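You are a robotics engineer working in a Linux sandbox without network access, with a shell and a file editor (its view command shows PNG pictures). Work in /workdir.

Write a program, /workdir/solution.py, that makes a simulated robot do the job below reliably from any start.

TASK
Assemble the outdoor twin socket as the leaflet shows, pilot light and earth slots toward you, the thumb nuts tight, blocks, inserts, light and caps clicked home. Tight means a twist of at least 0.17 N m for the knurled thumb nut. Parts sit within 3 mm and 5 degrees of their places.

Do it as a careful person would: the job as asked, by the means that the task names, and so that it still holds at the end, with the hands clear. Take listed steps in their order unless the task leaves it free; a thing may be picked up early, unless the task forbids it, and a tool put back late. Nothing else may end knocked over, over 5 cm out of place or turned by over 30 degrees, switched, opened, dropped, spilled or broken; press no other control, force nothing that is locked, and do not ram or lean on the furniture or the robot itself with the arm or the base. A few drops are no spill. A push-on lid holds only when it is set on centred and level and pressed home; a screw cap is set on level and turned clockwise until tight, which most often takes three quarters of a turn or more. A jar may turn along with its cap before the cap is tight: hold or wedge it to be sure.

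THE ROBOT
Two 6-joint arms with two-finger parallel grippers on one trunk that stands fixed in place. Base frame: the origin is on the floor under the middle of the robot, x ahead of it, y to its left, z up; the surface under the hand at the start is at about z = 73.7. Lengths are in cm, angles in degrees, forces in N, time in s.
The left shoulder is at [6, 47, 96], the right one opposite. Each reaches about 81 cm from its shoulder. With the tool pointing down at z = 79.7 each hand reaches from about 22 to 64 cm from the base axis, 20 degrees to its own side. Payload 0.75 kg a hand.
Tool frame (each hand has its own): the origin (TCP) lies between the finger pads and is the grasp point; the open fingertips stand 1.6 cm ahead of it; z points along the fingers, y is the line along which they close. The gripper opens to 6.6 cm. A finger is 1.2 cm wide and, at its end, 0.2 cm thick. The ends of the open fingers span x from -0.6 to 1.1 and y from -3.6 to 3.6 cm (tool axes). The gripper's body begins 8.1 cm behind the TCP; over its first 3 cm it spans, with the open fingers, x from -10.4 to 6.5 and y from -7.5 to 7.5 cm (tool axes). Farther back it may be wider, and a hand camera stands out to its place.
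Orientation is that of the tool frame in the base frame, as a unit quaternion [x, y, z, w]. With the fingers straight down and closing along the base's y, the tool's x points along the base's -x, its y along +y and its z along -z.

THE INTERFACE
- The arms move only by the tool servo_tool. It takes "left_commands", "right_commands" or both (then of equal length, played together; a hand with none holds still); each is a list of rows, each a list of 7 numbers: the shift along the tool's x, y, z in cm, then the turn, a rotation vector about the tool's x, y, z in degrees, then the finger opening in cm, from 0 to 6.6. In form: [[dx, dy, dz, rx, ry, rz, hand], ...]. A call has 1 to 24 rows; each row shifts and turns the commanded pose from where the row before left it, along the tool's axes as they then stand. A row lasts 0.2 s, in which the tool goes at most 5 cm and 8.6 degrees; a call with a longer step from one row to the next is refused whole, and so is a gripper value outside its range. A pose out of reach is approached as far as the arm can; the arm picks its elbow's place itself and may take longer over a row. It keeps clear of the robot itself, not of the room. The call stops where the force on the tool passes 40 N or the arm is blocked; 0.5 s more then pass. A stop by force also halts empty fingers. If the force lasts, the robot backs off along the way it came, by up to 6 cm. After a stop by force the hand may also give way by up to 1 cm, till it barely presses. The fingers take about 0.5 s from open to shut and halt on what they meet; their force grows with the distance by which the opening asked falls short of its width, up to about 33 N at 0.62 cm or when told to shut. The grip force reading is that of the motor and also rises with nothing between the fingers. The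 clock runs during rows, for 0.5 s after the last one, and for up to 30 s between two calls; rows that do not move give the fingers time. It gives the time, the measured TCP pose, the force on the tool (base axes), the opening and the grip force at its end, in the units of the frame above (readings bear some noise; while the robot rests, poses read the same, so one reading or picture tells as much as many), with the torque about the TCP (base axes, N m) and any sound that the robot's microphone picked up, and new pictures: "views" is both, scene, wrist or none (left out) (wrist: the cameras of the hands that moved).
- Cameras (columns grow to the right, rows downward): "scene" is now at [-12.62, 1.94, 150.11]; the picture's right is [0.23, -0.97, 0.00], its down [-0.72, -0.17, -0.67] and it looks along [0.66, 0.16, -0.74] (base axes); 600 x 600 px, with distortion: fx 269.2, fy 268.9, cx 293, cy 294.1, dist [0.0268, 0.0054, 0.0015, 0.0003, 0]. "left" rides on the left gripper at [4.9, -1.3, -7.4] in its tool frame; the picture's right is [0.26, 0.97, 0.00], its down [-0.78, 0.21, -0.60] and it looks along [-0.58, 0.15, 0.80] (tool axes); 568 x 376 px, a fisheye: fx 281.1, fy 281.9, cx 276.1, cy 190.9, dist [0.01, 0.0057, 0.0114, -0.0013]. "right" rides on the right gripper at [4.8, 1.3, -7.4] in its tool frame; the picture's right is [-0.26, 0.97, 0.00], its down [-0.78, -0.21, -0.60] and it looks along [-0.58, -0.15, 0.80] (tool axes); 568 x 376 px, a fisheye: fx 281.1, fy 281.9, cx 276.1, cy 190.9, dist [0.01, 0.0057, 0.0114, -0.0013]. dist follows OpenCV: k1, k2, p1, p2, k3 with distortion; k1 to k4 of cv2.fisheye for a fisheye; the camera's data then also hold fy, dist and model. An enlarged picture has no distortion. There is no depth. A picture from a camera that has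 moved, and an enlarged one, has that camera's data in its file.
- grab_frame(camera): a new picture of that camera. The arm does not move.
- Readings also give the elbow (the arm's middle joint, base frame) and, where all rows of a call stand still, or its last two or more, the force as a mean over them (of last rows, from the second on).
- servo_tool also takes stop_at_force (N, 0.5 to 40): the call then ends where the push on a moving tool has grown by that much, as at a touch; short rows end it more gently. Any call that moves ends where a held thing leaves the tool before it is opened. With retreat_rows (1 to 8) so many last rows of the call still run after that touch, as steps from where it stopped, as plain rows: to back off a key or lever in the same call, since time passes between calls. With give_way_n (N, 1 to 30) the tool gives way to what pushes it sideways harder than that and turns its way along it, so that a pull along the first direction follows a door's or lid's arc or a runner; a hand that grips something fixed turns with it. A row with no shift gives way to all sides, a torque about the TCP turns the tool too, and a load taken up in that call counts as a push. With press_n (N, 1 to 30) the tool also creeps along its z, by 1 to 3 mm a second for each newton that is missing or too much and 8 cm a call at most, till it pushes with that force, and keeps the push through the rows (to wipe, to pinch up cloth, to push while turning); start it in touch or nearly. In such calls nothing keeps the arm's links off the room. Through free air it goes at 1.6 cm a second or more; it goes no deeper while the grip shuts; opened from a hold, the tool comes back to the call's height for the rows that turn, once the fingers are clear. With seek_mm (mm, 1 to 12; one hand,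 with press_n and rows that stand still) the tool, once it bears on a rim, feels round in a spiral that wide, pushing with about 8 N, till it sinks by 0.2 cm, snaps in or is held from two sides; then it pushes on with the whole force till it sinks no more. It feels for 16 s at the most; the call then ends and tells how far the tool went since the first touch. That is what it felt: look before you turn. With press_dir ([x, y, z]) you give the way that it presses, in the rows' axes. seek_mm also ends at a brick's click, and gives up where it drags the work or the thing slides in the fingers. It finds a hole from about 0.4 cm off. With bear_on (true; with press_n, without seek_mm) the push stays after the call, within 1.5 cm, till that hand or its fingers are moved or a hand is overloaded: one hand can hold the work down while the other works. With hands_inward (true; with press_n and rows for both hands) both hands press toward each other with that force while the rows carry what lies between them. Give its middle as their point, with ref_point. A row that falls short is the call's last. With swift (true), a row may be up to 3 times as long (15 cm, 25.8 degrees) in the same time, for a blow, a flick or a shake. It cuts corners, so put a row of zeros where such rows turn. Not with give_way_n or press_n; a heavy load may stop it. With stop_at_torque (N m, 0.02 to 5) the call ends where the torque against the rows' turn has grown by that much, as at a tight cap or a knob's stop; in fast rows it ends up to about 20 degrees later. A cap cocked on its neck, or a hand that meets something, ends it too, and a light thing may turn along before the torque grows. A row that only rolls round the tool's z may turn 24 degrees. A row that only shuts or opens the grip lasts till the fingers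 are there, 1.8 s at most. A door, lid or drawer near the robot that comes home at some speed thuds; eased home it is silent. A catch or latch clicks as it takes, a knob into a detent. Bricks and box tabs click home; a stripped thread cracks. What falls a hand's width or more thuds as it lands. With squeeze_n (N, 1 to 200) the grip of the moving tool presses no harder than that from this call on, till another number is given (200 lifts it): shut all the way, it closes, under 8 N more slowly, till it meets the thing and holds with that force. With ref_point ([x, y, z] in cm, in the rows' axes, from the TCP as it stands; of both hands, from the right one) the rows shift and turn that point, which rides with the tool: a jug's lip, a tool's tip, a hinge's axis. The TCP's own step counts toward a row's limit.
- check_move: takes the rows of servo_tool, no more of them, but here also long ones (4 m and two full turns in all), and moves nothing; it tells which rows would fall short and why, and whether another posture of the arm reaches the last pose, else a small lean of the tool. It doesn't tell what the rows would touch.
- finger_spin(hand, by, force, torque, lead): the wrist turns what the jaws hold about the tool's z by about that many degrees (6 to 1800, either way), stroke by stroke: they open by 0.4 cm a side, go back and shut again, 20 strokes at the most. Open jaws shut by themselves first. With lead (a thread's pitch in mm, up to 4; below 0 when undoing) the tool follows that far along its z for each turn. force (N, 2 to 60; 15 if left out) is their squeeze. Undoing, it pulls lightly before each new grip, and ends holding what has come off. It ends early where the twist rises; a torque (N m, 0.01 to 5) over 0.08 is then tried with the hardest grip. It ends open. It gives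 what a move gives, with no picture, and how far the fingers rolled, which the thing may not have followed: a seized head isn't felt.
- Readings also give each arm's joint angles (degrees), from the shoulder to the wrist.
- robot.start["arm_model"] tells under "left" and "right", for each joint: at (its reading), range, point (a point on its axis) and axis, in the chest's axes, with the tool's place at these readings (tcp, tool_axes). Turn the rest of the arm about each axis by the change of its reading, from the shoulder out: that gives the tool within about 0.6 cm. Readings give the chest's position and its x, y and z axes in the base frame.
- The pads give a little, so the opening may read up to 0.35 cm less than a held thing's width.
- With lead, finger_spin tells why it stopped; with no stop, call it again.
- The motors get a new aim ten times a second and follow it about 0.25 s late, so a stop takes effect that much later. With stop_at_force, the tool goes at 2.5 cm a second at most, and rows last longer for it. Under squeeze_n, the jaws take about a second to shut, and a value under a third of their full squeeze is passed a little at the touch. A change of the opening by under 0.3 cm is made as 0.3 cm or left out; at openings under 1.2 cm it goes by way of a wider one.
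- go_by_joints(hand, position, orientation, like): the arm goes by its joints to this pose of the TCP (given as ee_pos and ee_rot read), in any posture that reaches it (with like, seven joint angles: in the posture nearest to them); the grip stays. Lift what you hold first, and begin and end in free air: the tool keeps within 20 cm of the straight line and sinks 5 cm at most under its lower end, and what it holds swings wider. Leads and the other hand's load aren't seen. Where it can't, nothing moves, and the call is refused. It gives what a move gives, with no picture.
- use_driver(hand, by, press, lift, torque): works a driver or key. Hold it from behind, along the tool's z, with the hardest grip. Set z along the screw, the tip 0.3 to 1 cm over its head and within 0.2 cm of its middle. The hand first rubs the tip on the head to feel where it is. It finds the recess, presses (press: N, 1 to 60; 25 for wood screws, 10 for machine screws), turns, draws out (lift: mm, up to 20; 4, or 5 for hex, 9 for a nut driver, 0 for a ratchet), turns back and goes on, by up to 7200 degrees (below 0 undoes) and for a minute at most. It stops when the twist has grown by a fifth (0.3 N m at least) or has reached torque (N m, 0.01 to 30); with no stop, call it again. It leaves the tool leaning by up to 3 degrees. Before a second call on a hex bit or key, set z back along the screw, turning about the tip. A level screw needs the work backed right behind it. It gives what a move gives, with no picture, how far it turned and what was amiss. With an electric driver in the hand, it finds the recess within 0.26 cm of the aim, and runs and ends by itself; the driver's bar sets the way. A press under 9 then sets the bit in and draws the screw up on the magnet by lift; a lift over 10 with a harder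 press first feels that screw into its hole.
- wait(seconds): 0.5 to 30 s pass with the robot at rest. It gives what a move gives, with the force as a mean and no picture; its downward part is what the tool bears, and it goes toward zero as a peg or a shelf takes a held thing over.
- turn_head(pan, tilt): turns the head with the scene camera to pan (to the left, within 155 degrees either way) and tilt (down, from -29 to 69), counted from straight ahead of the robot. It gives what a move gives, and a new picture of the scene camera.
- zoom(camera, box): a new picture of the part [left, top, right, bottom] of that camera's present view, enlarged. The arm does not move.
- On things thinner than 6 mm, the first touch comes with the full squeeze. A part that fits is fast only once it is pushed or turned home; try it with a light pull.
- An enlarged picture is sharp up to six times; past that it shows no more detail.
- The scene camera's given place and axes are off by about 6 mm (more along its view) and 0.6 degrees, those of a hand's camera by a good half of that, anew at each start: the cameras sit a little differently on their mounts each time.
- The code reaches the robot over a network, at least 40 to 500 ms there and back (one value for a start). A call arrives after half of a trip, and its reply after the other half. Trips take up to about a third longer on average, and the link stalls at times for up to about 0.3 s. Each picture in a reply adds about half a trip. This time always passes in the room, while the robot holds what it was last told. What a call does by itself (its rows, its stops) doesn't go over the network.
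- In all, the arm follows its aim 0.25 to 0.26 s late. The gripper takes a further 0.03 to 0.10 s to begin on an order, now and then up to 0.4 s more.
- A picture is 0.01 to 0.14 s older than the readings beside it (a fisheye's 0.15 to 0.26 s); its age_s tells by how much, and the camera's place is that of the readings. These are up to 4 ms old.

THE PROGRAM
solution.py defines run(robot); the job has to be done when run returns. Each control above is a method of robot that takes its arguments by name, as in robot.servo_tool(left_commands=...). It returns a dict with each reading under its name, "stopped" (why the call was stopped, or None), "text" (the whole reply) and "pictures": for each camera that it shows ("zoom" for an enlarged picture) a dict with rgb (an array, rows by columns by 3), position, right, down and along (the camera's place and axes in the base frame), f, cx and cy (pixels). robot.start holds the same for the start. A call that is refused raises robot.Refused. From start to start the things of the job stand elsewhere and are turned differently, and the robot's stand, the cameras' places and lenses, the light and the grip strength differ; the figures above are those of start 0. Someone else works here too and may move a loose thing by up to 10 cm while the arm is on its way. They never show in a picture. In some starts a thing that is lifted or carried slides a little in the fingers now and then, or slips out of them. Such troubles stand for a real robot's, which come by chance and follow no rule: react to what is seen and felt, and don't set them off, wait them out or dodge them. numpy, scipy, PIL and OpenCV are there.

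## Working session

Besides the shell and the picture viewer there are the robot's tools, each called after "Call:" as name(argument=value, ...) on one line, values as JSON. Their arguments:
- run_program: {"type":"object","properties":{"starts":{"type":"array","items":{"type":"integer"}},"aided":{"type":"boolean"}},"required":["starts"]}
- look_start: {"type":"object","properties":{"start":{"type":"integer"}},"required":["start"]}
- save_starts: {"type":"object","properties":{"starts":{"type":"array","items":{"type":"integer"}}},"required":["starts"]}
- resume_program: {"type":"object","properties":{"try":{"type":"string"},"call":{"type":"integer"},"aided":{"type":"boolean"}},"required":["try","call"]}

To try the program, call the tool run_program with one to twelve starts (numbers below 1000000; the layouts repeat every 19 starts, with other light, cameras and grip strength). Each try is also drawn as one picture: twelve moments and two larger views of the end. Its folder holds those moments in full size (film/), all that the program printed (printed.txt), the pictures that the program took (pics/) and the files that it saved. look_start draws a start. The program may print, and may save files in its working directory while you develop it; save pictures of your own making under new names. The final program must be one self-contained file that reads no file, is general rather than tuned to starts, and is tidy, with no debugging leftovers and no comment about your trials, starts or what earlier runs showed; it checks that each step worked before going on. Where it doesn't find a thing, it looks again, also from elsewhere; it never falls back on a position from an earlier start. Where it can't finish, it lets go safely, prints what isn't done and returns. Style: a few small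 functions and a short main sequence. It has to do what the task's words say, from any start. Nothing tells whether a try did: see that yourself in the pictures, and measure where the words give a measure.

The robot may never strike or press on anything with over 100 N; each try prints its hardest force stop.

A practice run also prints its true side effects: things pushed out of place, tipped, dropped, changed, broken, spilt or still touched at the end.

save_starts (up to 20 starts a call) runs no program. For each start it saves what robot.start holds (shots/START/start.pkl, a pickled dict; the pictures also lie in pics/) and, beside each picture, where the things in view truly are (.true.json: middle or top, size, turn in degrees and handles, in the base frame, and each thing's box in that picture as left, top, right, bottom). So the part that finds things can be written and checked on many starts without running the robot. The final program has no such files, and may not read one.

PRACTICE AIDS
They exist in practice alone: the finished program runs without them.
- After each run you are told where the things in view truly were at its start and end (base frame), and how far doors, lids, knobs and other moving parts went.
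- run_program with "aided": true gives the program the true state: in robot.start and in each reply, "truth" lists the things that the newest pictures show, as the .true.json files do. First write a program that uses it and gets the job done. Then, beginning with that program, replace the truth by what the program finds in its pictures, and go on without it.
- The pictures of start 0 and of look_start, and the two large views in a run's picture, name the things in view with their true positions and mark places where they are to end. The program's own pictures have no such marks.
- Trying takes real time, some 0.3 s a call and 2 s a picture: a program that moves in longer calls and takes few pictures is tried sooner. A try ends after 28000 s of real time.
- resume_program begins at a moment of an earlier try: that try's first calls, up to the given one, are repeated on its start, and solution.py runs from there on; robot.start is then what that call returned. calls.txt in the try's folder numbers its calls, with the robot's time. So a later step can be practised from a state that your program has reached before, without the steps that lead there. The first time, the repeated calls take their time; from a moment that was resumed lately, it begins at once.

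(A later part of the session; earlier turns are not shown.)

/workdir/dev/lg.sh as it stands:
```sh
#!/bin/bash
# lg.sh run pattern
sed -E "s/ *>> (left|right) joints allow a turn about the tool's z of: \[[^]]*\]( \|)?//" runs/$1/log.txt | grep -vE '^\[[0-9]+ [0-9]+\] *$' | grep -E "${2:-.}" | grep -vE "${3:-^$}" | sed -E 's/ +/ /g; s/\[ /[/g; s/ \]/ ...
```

```bash
cd /workdir && cat src/h_bench.py src/i_act.py
```

```text
# ---------------------------------------------------------------- the bench

KIT = {PANEL: 1, GASKET: 1, **dict.fromkeys(BLOCKS.values(), 1), NUT: 4, CAP: 2, INSERT: 2, LIGHT: 1, GROMMET: 2}
NOOKS = [(11, -5, 0), (11, 6, 0)]      # what the box hides from the head
EVERYWHERE = [None, *NOOKS, *((x, y, 0) for y in (-16, -29, -42, -3, 10, 23, 36) for x in (-14, -1, 12))]


class Part:
    def __init__(self, kind, pose):
        self.kind, self.pose, self.fitted, self.clicked = kind, pose, False, False

    @property
    def middle(self):
        return middle_of(self.kind, self.pose)

    @property
    def foot(self):
        return foot_of(self.kind, self.pose)


class Bench:
    """The robot and what it knows of the things before it."""

    def __init__(self, robot):
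        self.robot, self.parts, self.refuted, self.hold, self.box = robot, [], [], None, np.eye(4)
        self.arms = [Arm(robot, side) for side in ('left', 'right')]
        for arm in self.arms:
            arm.move([arm.rest])
        self.head = picture_pose(robot.turn_head(pan=0, tilt=52)['pictures']['scene'])
        self.find_jig()

    def head_view(self, point, radius):
        picture = enlarge(self.robot, 'scene', carry(inv(self.head) @ self.jig, [point])[0], radius)
        return View(picture, inv(self.jig) @ picture_pose(picture))

    def find_jig(self):
        """Tries the box at each large blue patch, and then fits the whole jig and the leaflet."""
        self.jig = shift(48, 0, 75)
        view = self.head_view((0, 0, 0), 52)
        _, _, sizes, middles = cv2.connectedComponentsWithStats(view.likeness(PANEL.colour).astype(np.uint8))
        guesses = view.on_plane(middles[np.argsort(-sizes[:, 4])[1:5]], 3) - 3 * Z
        fits = [self.head_view(at + 3 * Z, 16).locate(BOX, shift(at), doubt([1.5, 1.5, 1.5, .6, .6, 7]), 4000) for at in guesses]
        box = max(fits, key=lambda fit: fit.score)
        self.jig = self.jig @ view.locate(BOX_ON_JIG, box.pose, 9 * inv(box.info) + doubt([.1] * 6)).pose
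        self.leaflet = find_leaflet(self.head_view((20, -10, 0), 36))
        level = shift(self.jig[:3, 3]) @ turn(Z, untwist(self.jig)[5])
        for arm in self.arms:
            arm.base = inv(level)
        view = self.head_view((-2, 24, 0), 20)
        for kind, x in ((PANEL, 5), (GASKET, -10)):
            self.parts.append(Part(kind, view.locate(kind.shape, shift(x, 24, RAILS), doubt([1, 1, .1, .2, .2, 4])).pose))
        log('jig', untwist(self.jig), box.match, 'leaflet', untwist(self.leaflet))  # DEV

    def things(self, but=None):
        return [*((p.kind.shape, p.pose) for p in self.parts if p is not but), (BOX, self.box),
                (JIG, np.eye(4)), (BACK, np.eye(4)), (LEAFLET, self.leaflet), *((BODY, arm.base) for arm in self.arms)]

    def relief(self, but=None):
        return Relief(self.things(but))

    def explained(self, view, but=None):
        for thing in self.things(but):
            view.explain(*thing)
        return view

    def missing(self, kind):
        return KIT[kind] - sum(part.kind is kind for part in self.parts)

    def loose(self, kind=None):
        return [part for part in self.parts if not part.fitted and kind in (None, part.kind)]

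    def collect(self, views, places, radius):
        """Adds the missing parts that these views show round these places."""
        sights = [(min(views, key=lambda v: abs(v.project([at]) / v.size - .5).max()), at, radius) for at in np.array(places, float)]
        for kind in filter(self.missing, KIT):
            for fit in spot(kind, sights, self.missing(kind) + 2, 3):
                part = Part(kind, fit.pose)
                apart = all(shape.distance(carry(inv(pose), [part.middle]))[0] > .2 for shape, pose in self.things())
                doubts = sum(other.kind is kind and same_place(kind, other.pose, part.pose) for other in self.refuted)
                if self.missing(kind) and apart and fit.score > (.15 if kind.colour[2] else .28) + .05 * doubts ** 2:
                    self.parts.append(part)
                    log('found', kind.name, part.middle, 'tilt %d score %.2f' % (angle(fit.pose[:3, 2], Z), fit.score))  # DEV
                    for view in views:
                        view.explain(kind.shape, fit.pose)

    def survey(self):
        """Looks for the missing parts from the head."""
        self.use(None)
        view = self.head_view((0, 0, 0), 52)
        view.covers = [(part.kind.shape, part.pose, 0) for part in self.parts]
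        self.jig = self.jig @ view.locate(BOX_ON_JIG, np.eye(4), doubt([.5, .5, .02, .02, .02, 1])).pose
        views = [self.explained(self.head_view((x, y, 0), 19)) for x in (-9, 11) for y in (-34, -12, 10, 30)]
        self.collect(views, [(x, y, 0) for x in (-14, 0, 14) for y in range(-41, 40, 14)], 7.5)

    def peer(self, place):
        """Looks for the missing parts round a place with a hand's camera."""
        places = np.array([(*place[:2], z) for z in levels(*place + ring(3, n=4))])
        for _, view in itertools.islice(self.close_ups(places[-1], 21, 12), 1):
            self.collect([self.explained(view)], places, 8.)
            snap('peer', view, [(p.kind.shape, p.pose) for p in self.loose()], place)  # DEV

    def search(self, kinds, places):
        """Looks at these places in turn (None: from the head) while a part of these kinds is missing."""
        for place in places:
            if any(map(self.missing, kinds)):
                self.survey() if place is None else self.peer(place)

    def take_stock(self):
        """Finds all small parts that are still loose anew, since someone may have moved them."""
        self.use(None)
        self.parts = [part for part in self.parts if part.fitted or part.kind in (PANEL, GASKET)]
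        self.search(KIT, EVERYWHERE)

    def lose(self, part):
        """Looks for a part that is not where it should be, first round that place."""
        self.parts.remove(part)
        self.search([part.kind], [part.middle])
        self.refuted.append(part)
        self.search([part.kind], EVERYWHERE)

    def confirm(self, part):
        if not self.examine(part):
            self.lose(part)
            raise Setback('it is not where it was')

    def nearest(self, kind, goal):
        if not self.loose(kind):
            self.refuted.clear()
            self.search([kind], EVERYWHERE)
        return min(self.loose(kind), key=lambda part: norm(part.middle - goal[:3, 3]), default=None)

    def use(self, arm):
        """Sends the other arm out of the way."""
        for other in self.arms:
            if other is not arm and not other.resting:
                travel(other, self.relief(), other.rest)

    def tip(self, change):
        """Takes note that the box has tipped onto one of its stops, or off it again."""
        change = change if angle((change @ self.box)[:3, 2], Z) > 2.5 else inv(self.box)
        self.box = change @ self.box
        for part in self.parts:
            if FLOOR in levels(part.middle) or part.fitted:
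                part.pose = change @ part.pose
        raise Setback('the box has tipped')

    def sight_box(self, arm, view, drift=1.):
        """Calibrates the arm on the box and what is fitted to it, if this view shows them well."""
        shape, play = Shape(BOX.step).add(BOX, self.box), doubt(drift * np.array([.05, .05, .03, .05, .05, .2]))
        for part in self.parts:
            if part.fitted:
                shape.add(part.kind.shape, part.pose)
        fit = view.locate(shape, np.eye(4), view.cov + 4 * play + doubt([.05] * 3 + [.2] * 3, view.pose))
        shoved = view.locate(shape, np.eye(4), view.cov + doubt([.6, .6, .4, 2, 4, 2]), 3000)
        if drift and shoved.count > 150 and shoved.match > max(fit.match + .1, .55):
            log('SHOVED', fit.match, shoved.match, untwist(shoved.pose))  # DEV
            if angle(shoved.pose[:3, 2], Z) > 3:
                self.tip(shoved.pose)
            fit, play = shoved, doubt([.6, .6, .05, .1, .1, 2])
        snap('box', view, [(shape, fit.pose)], fit.match, fit.count, untwist(fit.pose))  # DEV
        if fit.match > .4 and fit.count > 30:
            for each in self.arms:
                each.cov[:6, :6] += play
            arm.learn(view, fit, view.joints)
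            change = arm.camera_at(view.joints)[0] @ inv(view.pose)
            for other in self.arms:
                if fit is shoved and other is not arm:
                    other.base = change @ other.base
            view.pose, view.covers = change @ view.pose, [(shape, change @ pose, grow) for shape, pose, grow in view.covers]

    def calibrate(self, arm):
        """Shows the box and its own fingers to the hand's camera, in postures as unlike as can be."""
        self.use(arm)
        relief = self.relief()
        tools, costs, _ = viewpoints(arm, relief, 6 * Z, 20)
        postures = arm.joints_at(tools[costs < costs.min() + 3])
        chosen = [postures[postures[:, 5].argmin()]]
        for _ in range(5):
            chosen.append(postures[norm((postures[:, None] - chosen) * (0, 0, 0, 1, 1, .4), axis=2).min(1).argmax()])
        for k, joints in enumerate(sorted(chosen, key=lambda q: q[5])):
            arm.opening = OPEN if k % 2 else 3.
            travel(arm, relief, joints)
            arm.grip(arm.opening)
            view = arm.look(3 * Z, 14)
            fingers, tool = fingers_shape(round(arm.width, 2)), view.covers.pop()[1]
            fit = view.locate(fingers, tool, doubt([.05] * 6) + adjoint(arm.mount) @ arm.cov[12:, 12:] @ adjoint(arm.mount).T)
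            snap('fingers', view, [(fingers, fit.pose)], fit.match, untwist(inv(tool) @ fit.pose))  # DEV
            arm.learn(view, fit, None)
            view.covers.append((fingers, fit.pose, .12))
            self.sight_box(arm, view, drift=0)
        log('calibrated', arm.side, untwist(inv(arm.base)), arm.offsets, untwist(inv(arm.given_mount) @ arm.mount))  # DEV

    def close_ups(self, point, distance, radius):
        """Yields the arm that sees this point best and its view of it, from another side each time."""
        relief = self.relief()
        options = [(arm, *viewpoints(arm, relief, point, distance)) for arm in self.arms]
        arm, tools, costs, directions = min(options, key=lambda o: np.sort(o[2])[:60].clip(0, 20).mean() + .7 * o[0].resting)
        self.use(arm)
        costs += RNG.uniform(0, .3, len(costs))
        while np.isfinite(costs.min()):
            best = np.argmin(costs + abs(arm.joints_at(tools) - arm.joints).max(1) / 200)
            costs += 32 * (directions @ directions[best] - .75).clip(0)
            arm.opening = OPEN
            travel(arm, relief, arm.joints_at(tools[best]))
            yield arm, arm.look(point, radius)

    def examine(self, part):
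        """Finds out just how a part lies, from several sides if one leaves it unclear."""
        kind, ways = part.kind, []
        for _, view in itertools.islice(self.close_ups(part.middle, 12 + kind.radius * 1.5, kind.field), 3):
            self.explained(view, part)
            if ways:
                fits = [seat_fit(view, kind, way.pose) for way in ways]
                ways = [fit._replace(score=fit.score + way.score) for fit, way in zip(fits, ways)]
            else:
                known = seat_fit(view, kind, part.pose)
                ways = [known._replace(score=known.score + .02), *spot(kind, [(view, part.foot, 2.)], 1, 7)]
            ways.sort(key=lambda way: -way.score)
            ways = [way for k, way in enumerate(ways) if not any(same_attitude(kind, way.pose, w.pose, 20) for w in ways[:k])]
            snap('examine', view, [(kind.shape, w.pose) for w in ways[:1]], kind.name, 'tilt %d' % angle(ways[0].pose[:3, 2], Z), np.array([(w.score, w.match) for w in ways[:3]]).ravel())  # DEV
            if ways[0].score < .1:
                return False
            part.pose = ways[0].pose
            if len(ways) == 1 or ways[0].score > ways[1].score + .05:
                break
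        return bool(ways)

    def inspect(self, arm, part, step):
        """How a part sits in its seat, as a twist from its goal; None if it is not there."""
        kind, view = part.kind, arm.look(middle_of(part.kind, step.goal), max(8, part.kind.radius + 2))
        view.covers.append((kind.shape, part.pose, .2))
        self.sight_box(arm, view)
        view.covers[1:] = [(shape, pose, -.05) for shape, pose in self.things(part)]
        guesses = [part.pose, *(shift(share * step.entry * Z) @ step.goal for share in (0, .3, .6))]
        fit = max((view.locate(kind.shape, guess, doubt([.1, .1, .2, 2, 2, 2]), 600) for guess in guesses), key=lambda f: f.proof)
        off = min(untwist(inv(step.goal) @ fit.pose @ kind.twins), key=norm)
        snap('inspect', view, [(kind.shape, fit.pose)], kind.name, fit.match, fit.count, weigh(view, kind, fit).score, off)  # DEV
        if fit.match > .45:
            part.pose = fit.pose
            if norm(off[:2]) < .4 and norm(off[3:5]) < 9 and off[2] < step.entry:
                return off


# ---------------------------------------------------------------- handling

def settle(arm, tool, point, within):
    """Brings the tool to a pose until this point of it is near enough to its place."""
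    for slack in (1, 1, 1, 1.2, 1.5, 2):
        miss = (carry(arm.pose, [point]) - carry(tool, [point]))[0]
        log('      settle', miss, arm.joints - arm.joints_at(tool))  # DEV
        if norm(miss / within) < slack:
            return
        arm.slide(tool, trust=TRUST * (slack < 1.5))
    raise Setback('the hand does not get there')


def bear_down(arm, point, force):
    """Commands that make this point of the tool push with that force."""
    slope = (adjoint(shift(-point)) @ forward(arm.side, arm.joints + arm.offsets)[1])[:3]
    torques = np.degrees(force @ arm.pose[:3, :3] @ slope)
    return arm.joints + torques / STIFFNESS + FRICTION * np.clip(torques / 50, -1, 1)


def press(arm, box, point, most):
    """Presses ever harder, leaning toward the middle of the box, until something clicks; tells whether it did."""
    way = box[:3, :3] @ unit(-Z - .04 * X * carry(inv(box) @ arm.pose, [point])[0])
    clicks, newtons = arm.clicks, 6
    while newtons < 1.5 * most:
        arm.play([bear_down(arm, point, newtons * way)] * 4, .3)
        log('   push', newtons, carry(arm.pose, [point])[0], arm.force, arm.width)  # DEV
        if arm.clicks > clicks or norm(arm.force) > most:
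            break
        newtons += 5 if norm(arm.force) < 27 else 2.5
    arm.play([bear_down(arm, point, 2 * way)] * 2, .3)
    return arm.clicks > clicks


def reach_for(bench, part, plan):
    """Brings the open fingers round a part, with a last look at it on the way."""
    arm, kind = plan.arm, part.kind
    arm.tried.append(part.pose @ plan.tool)
    bench.use(arm)
    arm.opening = min(plan.span + PLAY, OPEN)
    travel(arm, bench.relief(), arm.joints_at(above(part.pose @ plan.tool, 3.5)))
    view = bench.explained(arm.look(part.middle, kind.field), part)
    fit = view.locate(kind.shape, part.pose, leeway(kind, part.pose, (.35, .35, .2, .5, .5, 3)), 600)
    snap('pick', view, [(kind.shape, fit.pose)], fit.match, fit.count, untwist(inv(part.pose) @ fit.pose))  # DEV
    if fit.count > 30:
        if fit.match < .45:
            raise Setback('it is not where it was')
        part.pose = fit.pose
    settle(arm, above(part.pose @ plan.tool, 1.6), TIP, (.3, .3, .6))
    settle(arm, part.pose @ plan.tool, TIP, (.25, .25, .2))


class Hold:
    """A part in a hand, from the moment that the fingers close on it."""

    def __init__(self, bench, part, plan):
        arm, straight = plan.arm, part.kind.grasps[plan.index]
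        self.bench, self.arm, self.part, self.origin, self.width = bench, arm, part, part.pose, part.kind.widths[plan.index]
        off = untwist(shift(-TIP) @ inv(part.pose @ straight) @ arm.pose @ shift(TIP)) * (1, 0, 1, 0, 1, 0)
        self.first_grasp = self.grasp = straight @ shift(TIP) @ twist(off) @ shift(-TIP)
        bench.hold = self
        arm.grip(0)
        log('gripped', arm.width, 'of', self.width, 'force', arm.reply[arm.side + '_grip_force'], 'off', off)  # DEV
        if self.has_it():
            arm.slide(above(part.pose @ plan.tool, 2.5))
        self.check()

    def has_it(self):
        return abs(self.arm.width - self.width + .1) < min(.5, .4 * self.width)

    def check(self, at_box=False):
        """Makes sure that the part is in the fingers, and sees how it sits there."""
        arm, kind = self.arm, self.part.kind
        if not self.has_it():
            raise Setback('it is not in the fingers')
        view = arm.look(middle_of(kind, arm.pose @ inv(self.grasp)), max(kind.field - .5, 6.5 * at_box))
        tool, play = view.covers[0][1], doubt((.12, .05, .12, 1.2, 2.5, 1.2), self.grasp @ shift(TIP))
        view.covers[1:] = [(BOX, self.bench.box, .15)]
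        fit, slid = (view.locate(kind.shape, tool @ inv(self.grasp), k * play, tries) for k, tries in ((1, 600), (16, 1500)))
        fit = better(fit, [slid], .12)
        snap('held', view, [(kind.shape, fit.pose)], fit.match, untwist(shift(-TIP) @ inv(tool) @ fit.pose @ self.grasp @ shift(TIP)), 'n', fit.count, 'w', arm.width, 'SLID' * (fit is slid))  # DEV
        if len(view.visible(kind.shape, tool @ inv(self.grasp))[0]) > 35:
            if fit.match < .35:
                raise Setback('it has slipped')
            self.grasp = inv(fit.pose) @ tool
        if at_box:
            view.covers[1:] = [(kind.shape, tool @ inv(self.grasp), .1)]
            self.bench.sight_box(arm, view)
        self.part.pose = arm.pose @ inv(self.grasp)

    def costs_at(self, poses):
        return hold_costs(self.arm, self.bench.relief(self.part), above(poses @ self.grasp, .3), np.array([self.width - .3]))

    def carry_over(self, pose):
        load = carry(inv(self.grasp), self.part.kind.points)
        travel(self.arm, self.bench.relief(self.part), self.arm.joints_at(pose @ self.grasp), load)

    def miss(self, goal):
        return (self.arm.pose @ inv(self.grasp) - goal)[:3, 3]

    def let_go(self):
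        arm = self.arm
        self.part.pose = arm.pose @ inv(self.grasp)
        arm.play([arm.joints], .3)
        arm.grip(max(self.width, arm.width) + PLAY)
        self.bench.hold = None
        arm.slide(above(arm.pose, 3.5))

    def put_down(self, pose):
        self.carry_over(shift(2 * Z) @ pose)
        self.check()
        settle(self.arm, shift(.7 * Z) @ pose @ self.grasp, TIP, (.5, .5, .4))
        self.arm.slide(shift(-.25 * Z) @ pose @ self.grasp, .2, trust=0)
        log('put', self.miss(pose))  # DEV
        self.let_go()

    def aim(self, pose):
        """Joint angles that give the part this place and heading, with waist and elbow left as they stand."""
        arm, used, kept = self.arm, [1, 3, 4, 5], [0, 1, 2, 5]
        slope = adjoint(self.grasp) @ forward(arm.side, arm.joints + arm.offsets)[1]
        joints = arm.joints.copy()
        joints[used] += np.linalg.solve(slope[np.ix_(kept, used)], untwist(self.grasp @ inv(arm.pose) @ pose)[kept])
        return joints

    def hover(self, mouth):
        self.check(at_box=True)
        settle(self.arm, mouth @ shift(.7 * Z) @ self.grasp, inv(self.grasp)[:3, 3], (.2, .2, .35))

    def peck(self, mouth):
        """Lowers the part by the shoulder alone, and lifts it again unless it has sunk in."""
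        dip = .6 * np.eye(6)[1]
        self.arm.move(self.aim(mouth) + np.outer((-.4, .3, 1), dip), .5, TRUST * (FRICTION < .2))
        log('   peck', self.miss(mouth), untwist(inv(mouth) @ self.arm.pose @ inv(self.grasp))[3:], self.arm.force)  # DEV
        if self.miss(mouth)[2] < -.25:
            self.check(at_box=True)
            feet = carry(inv(mouth) @ self.part.pose, self.part.kind.points * (1, 1, 0))
            log('   seen', untwist(inv(mouth) @ self.part.pose), feet[:, 2].max())  # DEV
            if feet[:, 2].max() < -.2:
                return True
        self.arm.move([self.aim(mouth) - dip], .5)
        return False

    def insert(self, goal, entry):
        """Finds the seat by touch and lowers the part into it."""
        mouth = goal @ shift(entry * Z)
        self.carry_over(shift(2 * Z) @ mouth)
        for _ in range(6):
            self.hover(mouth)
            if angle(self.grasp[:3, 2], self.first_grasp[:3, 2]) > 8 and np.isinf(self.costs_at(goal[None])[0]):
                raise Setback('it has turned in the fingers')
            if any(self.peck(mouth) for _ in range(4)):
                return self.arm.slide(shift(-.3 * Z) @ goal @ self.grasp, .1, trust=0)
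        raise Setback('it does not go in')
```

```bash
cd /workdir && cat src/j_nut.py src/k_main.py dev/hooks.py dev/e14.py
```

```text
# ---------------------------------------------------------------- the thumb nuts

TIGHT = .22      # N m: the twist that is asked for, and the wrist's own friction


def swing(arm, tools, pace, torque):
    """Carries the hand through these poses; tells whether the twist against it grew by that torque."""
    try:
        arm.play(arm.lead(arm.joints_at(tools)), pace, stop_at_torque=torque)
    except Setback as why:
        if 'torque' not in str(why):
            raise
        return True
    return False


def start_nut(hold, goal, entry):
    """Sets a nut on its stud and gives it the first turn."""
    arm, mouth = hold.arm, goal @ shift(entry * Z)
    hold.carry_over(shift(2 * Z) @ mouth)
    for k in range(24):
        if k % 4 == 0:
            hold.hover(mouth)
        dip = .6 * np.eye(6)[1]
        arm.move(hold.aim(mouth) + np.outer((-.4, .3, 1), dip), .5, TRUST * (FRICTION < .2))
        log('   peck', hold.miss(mouth), arm.force)  # DEV
        hold.check(at_box=True)
        off = untwist(inv(mouth) @ hold.part.pose)
        log('   seen', off, tlog('nut'))  # DEV
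        if norm(off[:2]) < .13 and off[2] < 0:
            break
        arm.move([hold.aim(mouth) - dip], .5)
    else:
        raise Setback('it does not go on')
    length = stroke_lengths(arm, goal @ HEADINGS @ hold.grasp, hold.costs_at(goal @ HEADINGS))[0]
    arc = turn(Z, -np.arange(0, 15 * length + 1, 10))
    swing(arm, shift((off[2] - .3) * Z) @ mouth @ arc @ hold.grasp, .9, .2)
    log('first stroke', len(arc) * 10, untwist(inv(goal) @ arm.pose @ inv(hold.grasp)), arm.force, arm.torque)  # DEV


def longest_stroke(bench, part, goal):
    """The arm that can circle farthest round a nut, and its tool poses in clockwise order."""
    relief, grasps = bench.relief(part), NUT.grasps[:len(NUT.grasps) // 12]
    tools = (goal @ HEADINGS)[:, None] @ grasps
    costs = np.array([hold_costs(arm, relief, tools, np.array([3.])) for arm in bench.arms])
    lengths = np.array([stroke_lengths(arm, tools, cost) for arm, cost in zip(bench.arms, costs)])
    best = which, first, index = np.unravel_index((lengths - costs / 2).argmax(), costs.shape)
    if lengths[best] < 2:
        raise Setback('the fingers do not get at it')
    return bench.arms[which], goal @ turn(Z, 15 * (first - np.arange(lengths[best] + 1))) @ grasps[index]


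def wring(arm, tools):
    """Turns a seated nut on in small steps until the fingers slip; gives the greatest twist that was felt."""
    twists = []
    for tool in tools:
        arm.play(arm.lead([arm.joints_at(tool)]), .5)
        twists.append(arm.torque[2])
    log('  wring', np.array(twists), arm.width)  # DEV
    return max(twists)


def tighten(bench, part, step):
    """Turns a nut stroke by stroke, with the hand circling round the stud, until it is tight."""
    arm, arc = longest_stroke(bench, part, step.goal)
    log('arc', arm.side, len(arc) * 15 - 15, 'tilt', angle(arc[0][:3, 2], -Z), arm.joints_at(arc[[0, -1]]).round().ravel())  # DEV
    bench.use(arm)
    arm.opening, seated = 4., False
    travel(arm, bench.relief(), arm.joints_at(above(arc[0], 2.5)))
    for _ in range(4 + 200 // (len(arc) - 1)):
        off = bench.inspect(arm, part, step)
        log('  truth', tlog('nut'))  # DEV
        if off is None:
            raise Setback('it is not on its stud')
        tools = above(arc, max(off[2], 0))
        settle(arm, tools[0], TIP, (.3, .3, .25))
        arm.grip(0)
        tight = seated and wring(arm, tools[1:6]) > TIGHT and off[2] < .3
        seated = not seated and (swing(arm, above(tools[1:], -.05), 1.3, .13) or arm.torque[2] > .17)
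        log('  stroke', seated, tight, untwist(inv(step.goal) @ arm.pose @ inv(tools[0]) @ step.goal), arm.force, arm.torque, arm.width)  # DEV
        back = above(tools[norm(tools - arm.pose, axis=(1, 2)).argmin()::-1], .8)
        arm.grip(4.)
        if tight:
            return arm.slide(above(back[0], 2.5))
        arm.move(arm.joints_at(np.r_[back, tools[:1]]), 1.3)
    raise Setback('it does not get tight')


# ---------------------------------------------------------------- the job

def fetch(bench, part, goals):
    """Takes a part so that it can go to one of the goals; gives the hold and that goal."""
    for _ in range(5):
        bench.confirm(part)
        plan = plan_moves(bench.arms, bench.relief(part), part, goals)
        reach_for(bench, part, plan)
        hold = Hold(bench, part, plan)
        best = np.argmin(plan.costs + hold.costs_at(plan.poses).clip(0, 12) / 2)
        log('place', best, len(goals), plan.costs[best], untwist(plan.poses[best]), hold.arm.joints_at(plan.poses[best] @ hold.grasp).round())  # DEV
        if best < len(goals):
            return hold, goals[best]
        hold.put_down(plan.poses[best])
    raise Setback('no grasp takes it to its place')


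def set_aside(bench, part):
    """Moves a part to a near place where one arm gets at it well, off the patch that both arms share."""
    far = reaches(bench.arms)
    penalties = (far - 59).clip(0) / 2 + norm(PLACES - part.middle, axis=1) / 8 + 2 * (far.max(0) < 62)
    goals = free_poses(bench.relief(), part.kind, HEADINGS @ part.kind.stops[0], [*penalties] * 2)
    if not len(goals):
        raise Setback('there is no room for it')
    hold, pose = fetch(bench, part, goals)
    hold.put_down(pose)


def take_cost(bench, part, steps_done=()):
    relief = Relief(bench.things(part) + [(step.kind.shape, step.goal) for step in steps_done])
    return min(takes(arm, relief, part)[0].min() for arm in bench.arms)


def get_rid_of(bench, hold):
    """Puts down what is still in the fingers; tells whether it is known where the part is."""
    part, arm = hold.part, hold.arm
    if hold.has_it():
        with contextlib.suppress(Setback):
            arm.slide(shift(3 * Z) @ arm.pose)
        poses = np.r_[[hold.origin], stops_for(bench.arms, bench.relief(part), part.kind)]
        with contextlib.suppress(Setback):
            hold.put_down(poses[hold.costs_at(poses).argmin()])
            return True
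    with contextlib.suppress(Setback):
        hold.let_go()
    return False


def recover(bench, why):
    """After a setback: frees and lifts the hands, and finds what they have lost."""
    log('SETBACK', why)  # DEV
    hold, bench.hold = bench.hold, None
    lost = hold and not get_rid_of(bench, hold)
    for arm in bench.arms:
        with contextlib.suppress(Setback):
            if not arm.resting:
                arm.grip(max(arm.opening, arm.width + PLAY * (arm.opening == 0)))
                arm.slide(above(arm.pose, 3))
    with contextlib.suppress(Setback):
        if lost:
            bench.lose(hold.part)


def clear_the_back(bench):
    """Brings forward the parts that are hard to get at, or will be as the socket grows."""
    for _ in range(8):
        threatened = {}
        for part in bench.loose():
            if norm(part.middle) < 20 and part.middle[0] > 0:
                last = max(k for k, step in enumerate(STEPS) if step.kind is part.kind)
                if take_cost(bench, part, STEPS[:last]) > 5:
                    threatened[part] = take_cost(bench, part)
        log('threatened', [(p.kind.name, p.middle, round(c, 1)) for p, c in threatened.items()])  # DEV
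        if np.isinf(min(threatened.values(), default=np.inf)):
            return
        try:
            set_aside(bench, min(threatened, key=threatened.get))
        except Setback as why:
            recover(bench, why)


def push_home(bench, part, most):
    """Presses on the top of a seated part with the fingertips; gives the arm and whether the part clicked."""
    kind, relief = part.kind, bench.relief()
    spots = carry(part.pose, kind.height * Z[None] if kind.radius < 5 else rect(4.65, 5.6, .4))
    poses = turn(Z, np.arange(0, 360, 20))[:, None, None] @ turn(Y, np.arange(0, 46, 5))[:, None] @ HEADINGS[::2]
    tools = shift(spots[spots[:, 2].argmax()] + .9 * Z) @ poses.reshape(-1, 4, 4) @ DOWN @ shift(-TIP)
    costs = np.array([hold_costs(arm, relief, tools, np.array([.6 - PLAY])) for arm in bench.arms])
    which, best = np.unravel_index(costs.argmin(), costs.shape)
    arm, tool = bench.arms[which], tools[best]
    if np.isinf(costs.min()):
        raise Setback('the fingers do not get at it')
    bench.use(arm)
    arm.opening = .6
    travel(arm, relief, arm.joints_at(above(tool, 2)))
    bench.sight_box(arm, arm.look(part.middle, 8))
    settle(arm, tool, TIP, (.15, .15, .3))
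    arm.slide(above(tool, -.9), .1, trust=0)
    clicked = press(arm, bench.box, TIP, most)
    arm.slide(above(tool, 3))
    arm.grip(OPEN)
    return arm, clicked


def bring(bench, part, step):
    """Takes a loose part to its seat and presses it in; gives the arm and whether the part clicked."""
    if np.isinf(take_cost(bench, part)) and len(bench.loose()) > 1:
        set_aside(bench, sorted(bench.loose(), key=lambda other: norm(other.middle - part.middle))[1])
    hold, goal = fetch(bench, part, step.goal @ part.kind.twins)
    arm, clicks = hold.arm, hold.arm.clicks
    if part.kind is NUT:
        start_nut(hold, goal, step.entry)
    else:
        hold.insert(goal, step.entry)
        press(arm, bench.box, inv(hold.grasp)[:3, 3] if step.clicks else TIP, 29 if step.clicks else 10)
    part.clicked = arm.clicks > clicks
    hold.let_go()
    return arm


def finish(bench, arm, part, step):
    """Makes sure that a seated part is home: tight, clicked or level."""
    for _ in range(4):
        off = bench.inspect(arm, part, step)
        if off is None:
            raise Setback('it is not in its seat')
        if part.kind is NUT:
            return tighten(bench, part, step)
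        if part.clicked if step.clicks else off[2] < .25 and norm(off[3:5]) < 4:
            return
        arm, clicked = push_home(bench, part, 34 if step.clicks else 14)
        part.clicked |= clicked
    raise Setback('it does not go home')


def carry_out(bench, listed):
    """Does one step of the leaflet, trying anew after setbacks; tells whether it is done."""
    for arm in bench.arms:
        arm.tried.clear()
    for _ in range(10):
        step = listed._replace(goal=bench.box @ listed.goal)
        try:
            part, arm = bench.nearest(step.kind, step.goal), None
            if part is None:
                return False
            if norm(part.middle - middle_of(step.kind, step.goal)) < step.entry + 1:
                for looker, _ in itertools.islice(bench.close_ups(part.middle, 13 + step.kind.radius, 8), 1):
                    arm = None if bench.inspect(looker, part, step) is None else looker
            finish(bench, arm or bring(bench, part, step), part, step)
            part.pose, part.fitted = step.goal, True
            return True
        except Setback as why:
            recover(bench, why)
    return False


def prepare(robot):
    bench = Bench(robot)
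    bench.survey()
    for arm in bench.arms:
        bench.calibrate(arm)
    bench.search(KIT, EVERYWHERE[1:])
    clear_the_back(bench)
    return bench


def run(robot):
    bench = prepare(robot)
    left = list(itertools.dropwhile(lambda step: carry_out(bench, step), STEPS))
    bench.use(None)
    print('Not done: ' + ', '.join(step.kind.name for step in left) if left else 'The socket is assembled.')


# ================================================================ development only
import pickle, time, copy, traceback
np.set_printoptions(precision=2, suppress=True, linewidth=220)
class Counted:
    def __init__(s, robot): s.r, s.n, s.t, s.start, s.Refused = robot, 0, 0., robot.start, robot.Refused
    def __getattr__(s, name):
        def call(**k):
            s.n += 1
            r = getattr(s.r, name)(**k); s.t = r.get('time', s.t)
            if r.get('truth'): DEV['truth'] = r['truth']['things'] if isinstance(r['truth'], dict) else r['truth']
            extra = [l for l in r['text'].split('\n') if l.strip() and not l.strip().startswith(('time', 'left_', 'right_', 'chest', 'head pan', 'left joints', 'right joints', 'stops so far'))]
            if extra and name not in ('zoom', 'turn_head'): log('  >>', ' | '.join(extra)[:300])
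            return r
        return call
DEV = dict(robot=None, snaps=0, file=None)
def log(*a):
    r = DEV['robot']
    if DEV['file'] is None: DEV['file'] = open('log.txt', 'w') if r else __import__('sys').stdout
    print('[%d %.0f]' % (r.n, r.t) if r else '', *['%.2f' % x if isinstance(x, float) else x for x in a], file=DEV['file'], flush=True)
def tlog(name):
    tr = DEV.get('truth') or []
    for t in tr:
        if 'panel' in t['name']: DEV['panel'] = t
    p = DEV.get('panel')
    if not p: return ''
    P = shift(*p['centre'][:2], p['foot_top_z'][0] + .6) @ turn(Z, p['yaw'] % 180 - 90)
    rel = [(carry(inv(P), [t['centre']])[0].round(2), t['yaw'], t['tilt']) for t in tr if name in t['name']]
    return 'T %s P %s %s %s' % (' '.join('%s %s %s' % r for r in rel if r[0][2] > -2), p['centre'], p['yaw'], p['tilt'])
def snap(name, view, items, *text):
    DEV['snaps'] += 1; n = '%03d_%s' % (DEV['snaps'], name); log('   #' + n, *text); os.makedirs('snaps', exist_ok=True)
    im = (255 * (view.rgb[..., ::-1] / 255.) ** .7).astype('u1').copy()
    for k, (s, p) in enumerate(items):
        for u in view.project(carry(p, view.visible(s, p)[0])):
            cv2.circle(im, tuple(int(x) for x in u * 16), 13, [(0, 255, 0), (255, 0, 255), (0, 255, 255)][k % 3], -1, cv2.LINE_AA, 4)
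    cv2.imwrite('snaps/%s.jpg' % n, im, [cv2.IMWRITE_JPEG_QUALITY, 88])
    with open('snaps/%s.pkl' % n, 'wb') as f:
        Saver(f).dump(dict(jpg=cv2.imencode('.jpg', view.rgb[..., ::-1], [cv2.IMWRITE_JPEG_QUALITY, 97, cv2.IMWRITE_JPEG_SAMPLING_FACTOR, cv2.IMWRITE_JPEG_SAMPLING_FACTOR_444])[1], f=view.f, cx=view.centre[0] + .5, cy=view.centre[1] + .5, pose=view.pose, covers=view.covers, items=items, explained=np.packbits(view.explained)))
def _named():
    kinds = [*BLOCKS.values(), GROMMET, GASKET, PANEL, NUT, INSERT, LIGHT, CAP]
    return {**{k.name: k for k in kinds}, **{k.name + '.shape': k.shape for k in kinds}, 'robot': DEV['robot'],
            **{k: globals()[k] for k in 'BODY BOX JIG BACK LEAFLET Shape Arm Bench Part View Fit Hold'.split()}}
class Saver(pickle.Pickler):
    def persistent_id(s, o):
        if not hasattr(s, 'ids'): s.ids = {id(v): k for k, v in _named().items() if v is not None}
        return s.ids.get(id(o))
class Loader(pickle.Unpickler):
    def persistent_load(s, k): return _named()[k]
def checkpoint(bench, name):
    r = DEV['robot']; log('CHECKPOINT', name, 'cpu %.0f' % time.process_time()); os.makedirs('state', exist_ok=True)
    lens = {c: {**p, 'rgb': np.zeros(p['rgb'].shape[:2] + (0,))} for c, p in r.start['pictures'].items()}
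    with open('state/%d.pkl' % r.n, 'wb') as f: Saver(f).dump((bench, lens, r.n, r.t))
def resumed(robot):
    """The state saved at the moment that this try resumes, if any."""
    DEV['robot'] = robot = Counted(robot)
    if robot.start['time'] < 1: return robot, None
    import glob
    best = None
    for fn in sorted(glob.glob('/workdir/runs/*/state/*.pkl'), reverse=True)[:600]:
        try: bench, lens, n, t = Loader(open(fn, 'rb')).load()
        except Exception: continue
        d = abs(t - robot.start['time']) / 30 + sum(norm(np.array(a.reply[a.side + '_joint angles']) - robot.start[a.side + '_joint angles']) for a in bench.arms)
        if best is None or d < best[0]: best = d, fn, bench, lens, n
    robot.start = {**robot.start, 'pictures': best[3]}; robot.n = best[4]; log('RESUMED', best[:2])
    return robot, best[2]
def loadsnap(fn):
    d = Loader(open(fn, 'rb')).load(); d['rgb'] = cv2.imdecode(d['jpg'], 1)[..., ::-1].copy(); v = View(d, d['pose'], d['covers'])
    v.explained = np.unpackbits(d['explained']).reshape(v.explained.shape); return v, d['items']
def run(robot):
    robot, bench = resumed(robot)
    try:
        if bench is None: bench = prepare(robot); bench.step = 0
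        while bench.step < STOP:
            checkpoint(bench, '%d %s' % (bench.step, STEPS[bench.step].kind.name))
            ok = carry_out(bench, STEPS[bench.step]); log('STEP', bench.step, ok)
            if not ok: break
            bench.step += 1
        bench.use(None)
    except Exception: log(traceback.format_exc())
```

```bash
cd /workdir && dev/lg.sh 022_start23 . 'settle|push |peck|#[0-9]+_(box|fingers)' | awk -F'[][ ]' '$2<=141' | head -90; echo ......; dev/lg.sh 022_start23 . 'settle|push |peck|#[0-9]+_(box|fingers)' | awk -F'[][ ]' '$2>=269 && $2<=360'
```

```text
[10 10] jig [48.59 6.31 75.61 -0.25 -0.17 5.78] 0.84 leaflet [19.2 -13. -1. 0. 0. 1.]
[19 10] found red block [-14.65 -33.58 0.8] tilt 90 score 0.40
[19 10] found blue block [-18.19 -27.24 0.82] tilt 90 score 0.17
[19 10] found green block [-17.6 -18.24 0.79] tilt 90 score 0.37
[19 10] found nut [-6.47 -32.45 0.65] tilt 0 score 0.51
[19 10] found nut [13.42 -11.92 0.65] tilt 0 score 0.47
[19 10] found nut [11.82 -19.72 0.66] tilt 0 score 0.45
[19 10] found nut [-1.86 -34.46 0.64] tilt 0 score 0.45
[19 10] found cap [12.3 -26.77 1.27] tilt 0 score 0.48
[19 10] found cap [-16.27 -7.21 1.29] tilt 0 score 0.46
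[19 10] found insert [13.38 9.4 1.74] tilt 0 score 0.50
[19 10] found insert [0. -41.36 0.73] tilt 0 score 0.47
[19 10] found light [-4.13 -23.16 0.78] tilt 83 score 0.29
[19 10] found grommet [-4.9 -11.51 1.57] tilt 0 score 0.40
[40 102] calibrated left [48.29 6.43 75.31 0.02 -0.06 5.81] [0.19 0.1 -0.21 0.98 2.04 -0.16] [0.38 0.32 0.29 -0.3 0.17 0.21]
[61 155] calibrated right [47.56 6.6 75.42 0. 0.05 5.58] [-0.61 -0.4 0.37 3.53 1.08 1.81] [0.23 0.07 -0.47 -0.1 0.22 0.06]
[67 174] found grommet [8.53 -3.86 1.59] tilt 179 score 0.35
[67 174] #025_peer (11, -5, 0)
[67 174] threatened [('grommet', array([8.53, -3.86, 1.59]), np.float64(inf))]
[67 174] CHECKPOINT 0 blue block cpu 45
[73 196] #026_examine blue block tilt 89 [0.45 0.74 0.24 0.55 0.14 0.38]
[73 196] plan right cost 12.9 take 2.0 w 2.60 tilt 47 skew [-0. -0. -0.] [66. 42. 101. -44. 72. -33.]
[76 206] #027_pick 0.79 258 [0.01 -0.06 0.08 0.1 -0.46 -0.1]
[79 212] gripped 2.52 of 2.60 force 26.10 off [0.15 0. -0.01 0. 0.28 0.]
[81 214] #028_held 0.75 [0.01 -0. -0.04 0.13 -0.24 -0.14] n 226 w 2.52 
[81 214] place 77 2 10.91 [-14. 5. 0. 0. 0. 90.] [57. 52. 73. 49. 31. -81.]
[85 222] #029_held 0.79 [-0. 0. -0. -0.04 -0.03 -0.09] n 226 w 2.52 
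[87 226] put [-0.05 0.13 0.07]
[94 237] #030_examine blue block tilt 0 [0.53 0.82 0.33 0.69 0.31 0.67]
[94 237] plan left cost 2.7 take 0.3 w 2.60 tilt 12 skew [0. 0. 0.] [-56. 44. 79. 5. 67. 26.]
[100 258] #031_pick 0.02 220 [0.01 0.05 -0. -0.01 0.02 -0.58]
[100 258] SETBACK it is not where it was
[104 266] #032_examine blue block tilt 0 [-0.15 0.02]
[106 269] found blue block [-7.21 2.51 1.17] tilt 0 score 0.41
[106 269] #033_peer [-13.85 5.26 1.24]
[106 269] SETBACK it is not where it was
[111 279] #034_examine blue block tilt 0 [0.49 0.77 0.4 0.81 0.24 0.56]
[111 279] plan left cost 2.2 take 0.6 w 1.60 tilt 9 skew [0. 0. -0.] [-51. 43. 79. 9. 51. -61.]
[115 287] #035_pick 0.80 283 [0.01 -0.01 -0. -0.12 -0.08 -0.06]
[118 293] gripped 1.54 of 1.60 force 25.90 off [-0.03 0. 0.15 -0. -0.13 -0.]
[120 295] #036_held 0.74 [-0.03 -0.01 -0. 1.21 0.16 0.14] n 181 w 1.54 
[120 295] place 0 2 1.55 [0. 0. 0.41 0. 0. 0.] [-42. 54. 56. -7. 60. 44.]
[124 303] #037_held 0.67 [-0.02 0.01 0.03 0. 0.12 0.22] n 180 w 1.54 
[128 310] #039_held 0.67 [0.14 -0.05 -0.21 -1.18 2.53 -0.31] n 162 w 1.54 SLID
[128 310] seen [-0.1 0.2 -0.17 2.48 -0.79 0.87] -0.11
[133 318] #041_held 0.66 [0.01 -0. -0.02 0. 0.15 -0.12] n 166 w 1.54 
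[133 318] seen [-0.06 0.2 -0.37 2.32 -0.94 0.16] -0.30
[136 324] >> heard: snap
[141 330] #044_inspect blue block 0.78 282 0.47 [0.01 -0.05 -0.04 0.28 -0.56 -0.08]
[141 330] STEP 0 True
[141 330] CHECKPOINT 1 red block cpu 60
......
[269 601] #074_inspect green block 0.94 219 0.53 [-0.04 -0.02 -0.13 -0.52 0.86 0.19]
[269 601] STEP 2 True
[269 601] CHECKPOINT 3 grommet cpu 83
[276 623] #075_examine nut tilt 0 [0.4 0.75 0.18 0.57 0.18 0.44]
[276 623] plan right cost 6.4 take 2.8 w 2.20 tilt 41 skew [-0. -0. 0.] [35. 63. 52. 21. 25. 143.]
[282 645] #076_pick 0.75 80 [0.02 0.02 -0.12 -0.04 -0.05 0.]
[285 651] gripped 2.06 of 2.20 force 26.00 off [0.02 -0. 0.01 0. 0.18 0.]
[287 653] #077_held 0.78 [0.04 -0.03 -0.06 -0.23 -0.06 -0.19] n 80 w 2.06 
[287 653] place 27 96 3.59 [4. -19.01 0. 0. 0. 45.] [23. 56. 68. 48. 54. 75.]
[291 660] #078_held 0.76 [-0.05 0.01 -0.02 0.08 -1.19 0.06] n 77 w 2.06 
[293 664] put [-0.01 -0.08 -0.06]
[301 683] #079_examine grommet tilt 0 [0.45 0.84 0.37 0.67 0.33 0.62]
[301 683] SETBACK no grasp takes it to its place
[306 696] #080_examine insert tilt 0 [0.49 0.88 0.3 0.64 0.24 0.55]
[306 696] plan left cost 2.2 take 0.8 w 4.60 tilt 18 skew [0. 0. 0.] [-32. 54. 56. 9. 52. 148.]
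[310 709] #081_pick 0.91 134 [0.01 -0.02 -0.02 0.02 0.05 0.1]
[313 715] gripped 4.44 of 4.60 force 26.50 off [0.05 -0. 0.06 -0. -0.14 0.]
[315 717] #082_held 0.88 [-0.06 0. -0.04 0.12 -0.69 -0.01] n 124 w 4.44 
[315 717] place 4 96 1.35 [8. 12. 0. 0. 0. 60.] [-37. 53. 58. 19. 67. 85.]
[319 726] #083_held 0.91 [0.01 -0. -0.01 0.27 0.15 0.1] n 124 w 4.44 
[321 730] put [0.01 -0.05 0.03]
[328 741] #084_examine grommet tilt 0 [0.48 0.84 0.35 0.67 0.3 0.59]
[328 741] SETBACK no grasp takes it to its place
[336 766] #085_examine grommet tilt 0 [0.51 0.92 0.39 0.75 0.3 0.61]
[336 766] plan right cost 1.6 take 0.4 w 1.10 tilt 0 skew [-0. -0. -0.] [49. 55. 53. -3. 71. -50.]
[339 773] #086_pick 0.83 174 [0.01 -0.01 0. -0.07 0.06 -0.01]
[342 779] gripped 0.98 of 1.10 force 26.10 off [0.03 -0. -0.11 -0. 0.12 -0.]
[344 781] #087_held 0.84 [-0.05 0.01 -0.1 -0.71 -0.09 0.12] n 151 w 0.98 
[344 781] place 45 96 1.13 [-11. -14. 0. 0. 0. -45.] [51. 43. 78. -4. 59. -1.]
[348 789] #088_held 0.93 [0. -0. -0.01 0.18 0.01 -0.02] n 151 w 0.98 
[350 793] put [-0.05 0.03 0.05]
[359 815] #089_examine grommet tilt 0 [0.47 0.83 0.35 0.67 0.31 0.6]
[359 815] SETBACK no grasp takes it to its place
```

```bash
cd /workdir && cat dev/env.py dev/mont.py dev/t_far.py; python dev/mont.py runs/022_start23/snaps/079_examine.jpg runs/022_start23/snaps/084_examine.jpg runs/022_start23/snaps/025_peer.jpg -c 3; ls runs/022_start23 runs/022_start23/state
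```

```text
import glob
for _f in sorted(glob.glob('/workdir/src/*.py'))+['/workdir/dev/hooks.py','/workdir/dev/tools.py']:
    exec(compile(open(_f).read(),_f,'exec'))
import sys,cv2,numpy as np
def mont(files,out,cols=2,rot=False,size=None):
    ims=[cv2.imread(f) if isinstance(f,str) else f for f in files]
    if rot: ims=[cv2.rotate(i,cv2.ROTATE_180) for i in ims]
    if size: ims=[cv2.resize(i,None,fx=size/max(i.shape[:2]),fy=size/max(i.shape[:2]),interpolation=cv2.INTER_AREA) for i in ims]
    h=max(i.shape[0] for i in ims); w=max(i.shape[1] for i in ims)
    rows=(len(ims)+cols-1)//cols
    M=np.zeros((rows*h,cols*w,3),np.uint8)
    for k,i in enumerate(ims):
        i=i.copy()
        if isinstance(files[k],str): cv2.putText(i,files[k].split('/')[-1][:-4],(3,12),0,0.45,(0,255,255),1)
        M[k//cols*h:k//cols*h+i.shape[0],k%cols*w:k%cols*w+i.shape[1]]=i
    cv2.imwrite(out,M)
if __name__=='__main__':
    import argparse
    a=argparse.ArgumentParser(); a.add_argument('f',nargs='+'); a.add_argument('-o',default='/tmp/m.png'); a.add_argument('-c',type=int,default=2); a.add_argument('-r',action='store_true'); a.add_argument('-s',type=int)
    a=a.parse_args(); mont(a.f,a.o,a.c,a.r,a.s)
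exec(open('/workdir/dev/env.py').read())
def log(*a): pass
for st in map(int,sys.argv[1:]):
    b=layout(st); line=''
    for p in b.loose():
        if p.middle[0]>4 and p.kind not in(PANEL,GASKET):
            r=b.relief(p); res=[takes(a,r,p) for a in b.arms]; w=np.argmin([x[0].min() for x in res]); c,t,s=res[w]; i=c.argmin()
            if c[i]>4: line+=' | %s %s %s %.1f t%d skew %s'%(p.kind.name,p.middle[:2].round(1),'LR'[w],c[i],angle(-Z,t[i][:3,2]),untwist(inv(p.pose@p.kind.grasps[i]@shift(TIP))@t[i]@shift(TIP)).round(1)[2:])
    print(st,untwist(b.jig)[[0,1,2,5]].round(),line,flush=True)
runs/022_start23:
calls.txt
film
film.png
log.txt
pics
printed.txt
snaps
solution.py
state

runs/022_start23/state:
141.pkl
196.pkl
269.pkl
67.pkl
```

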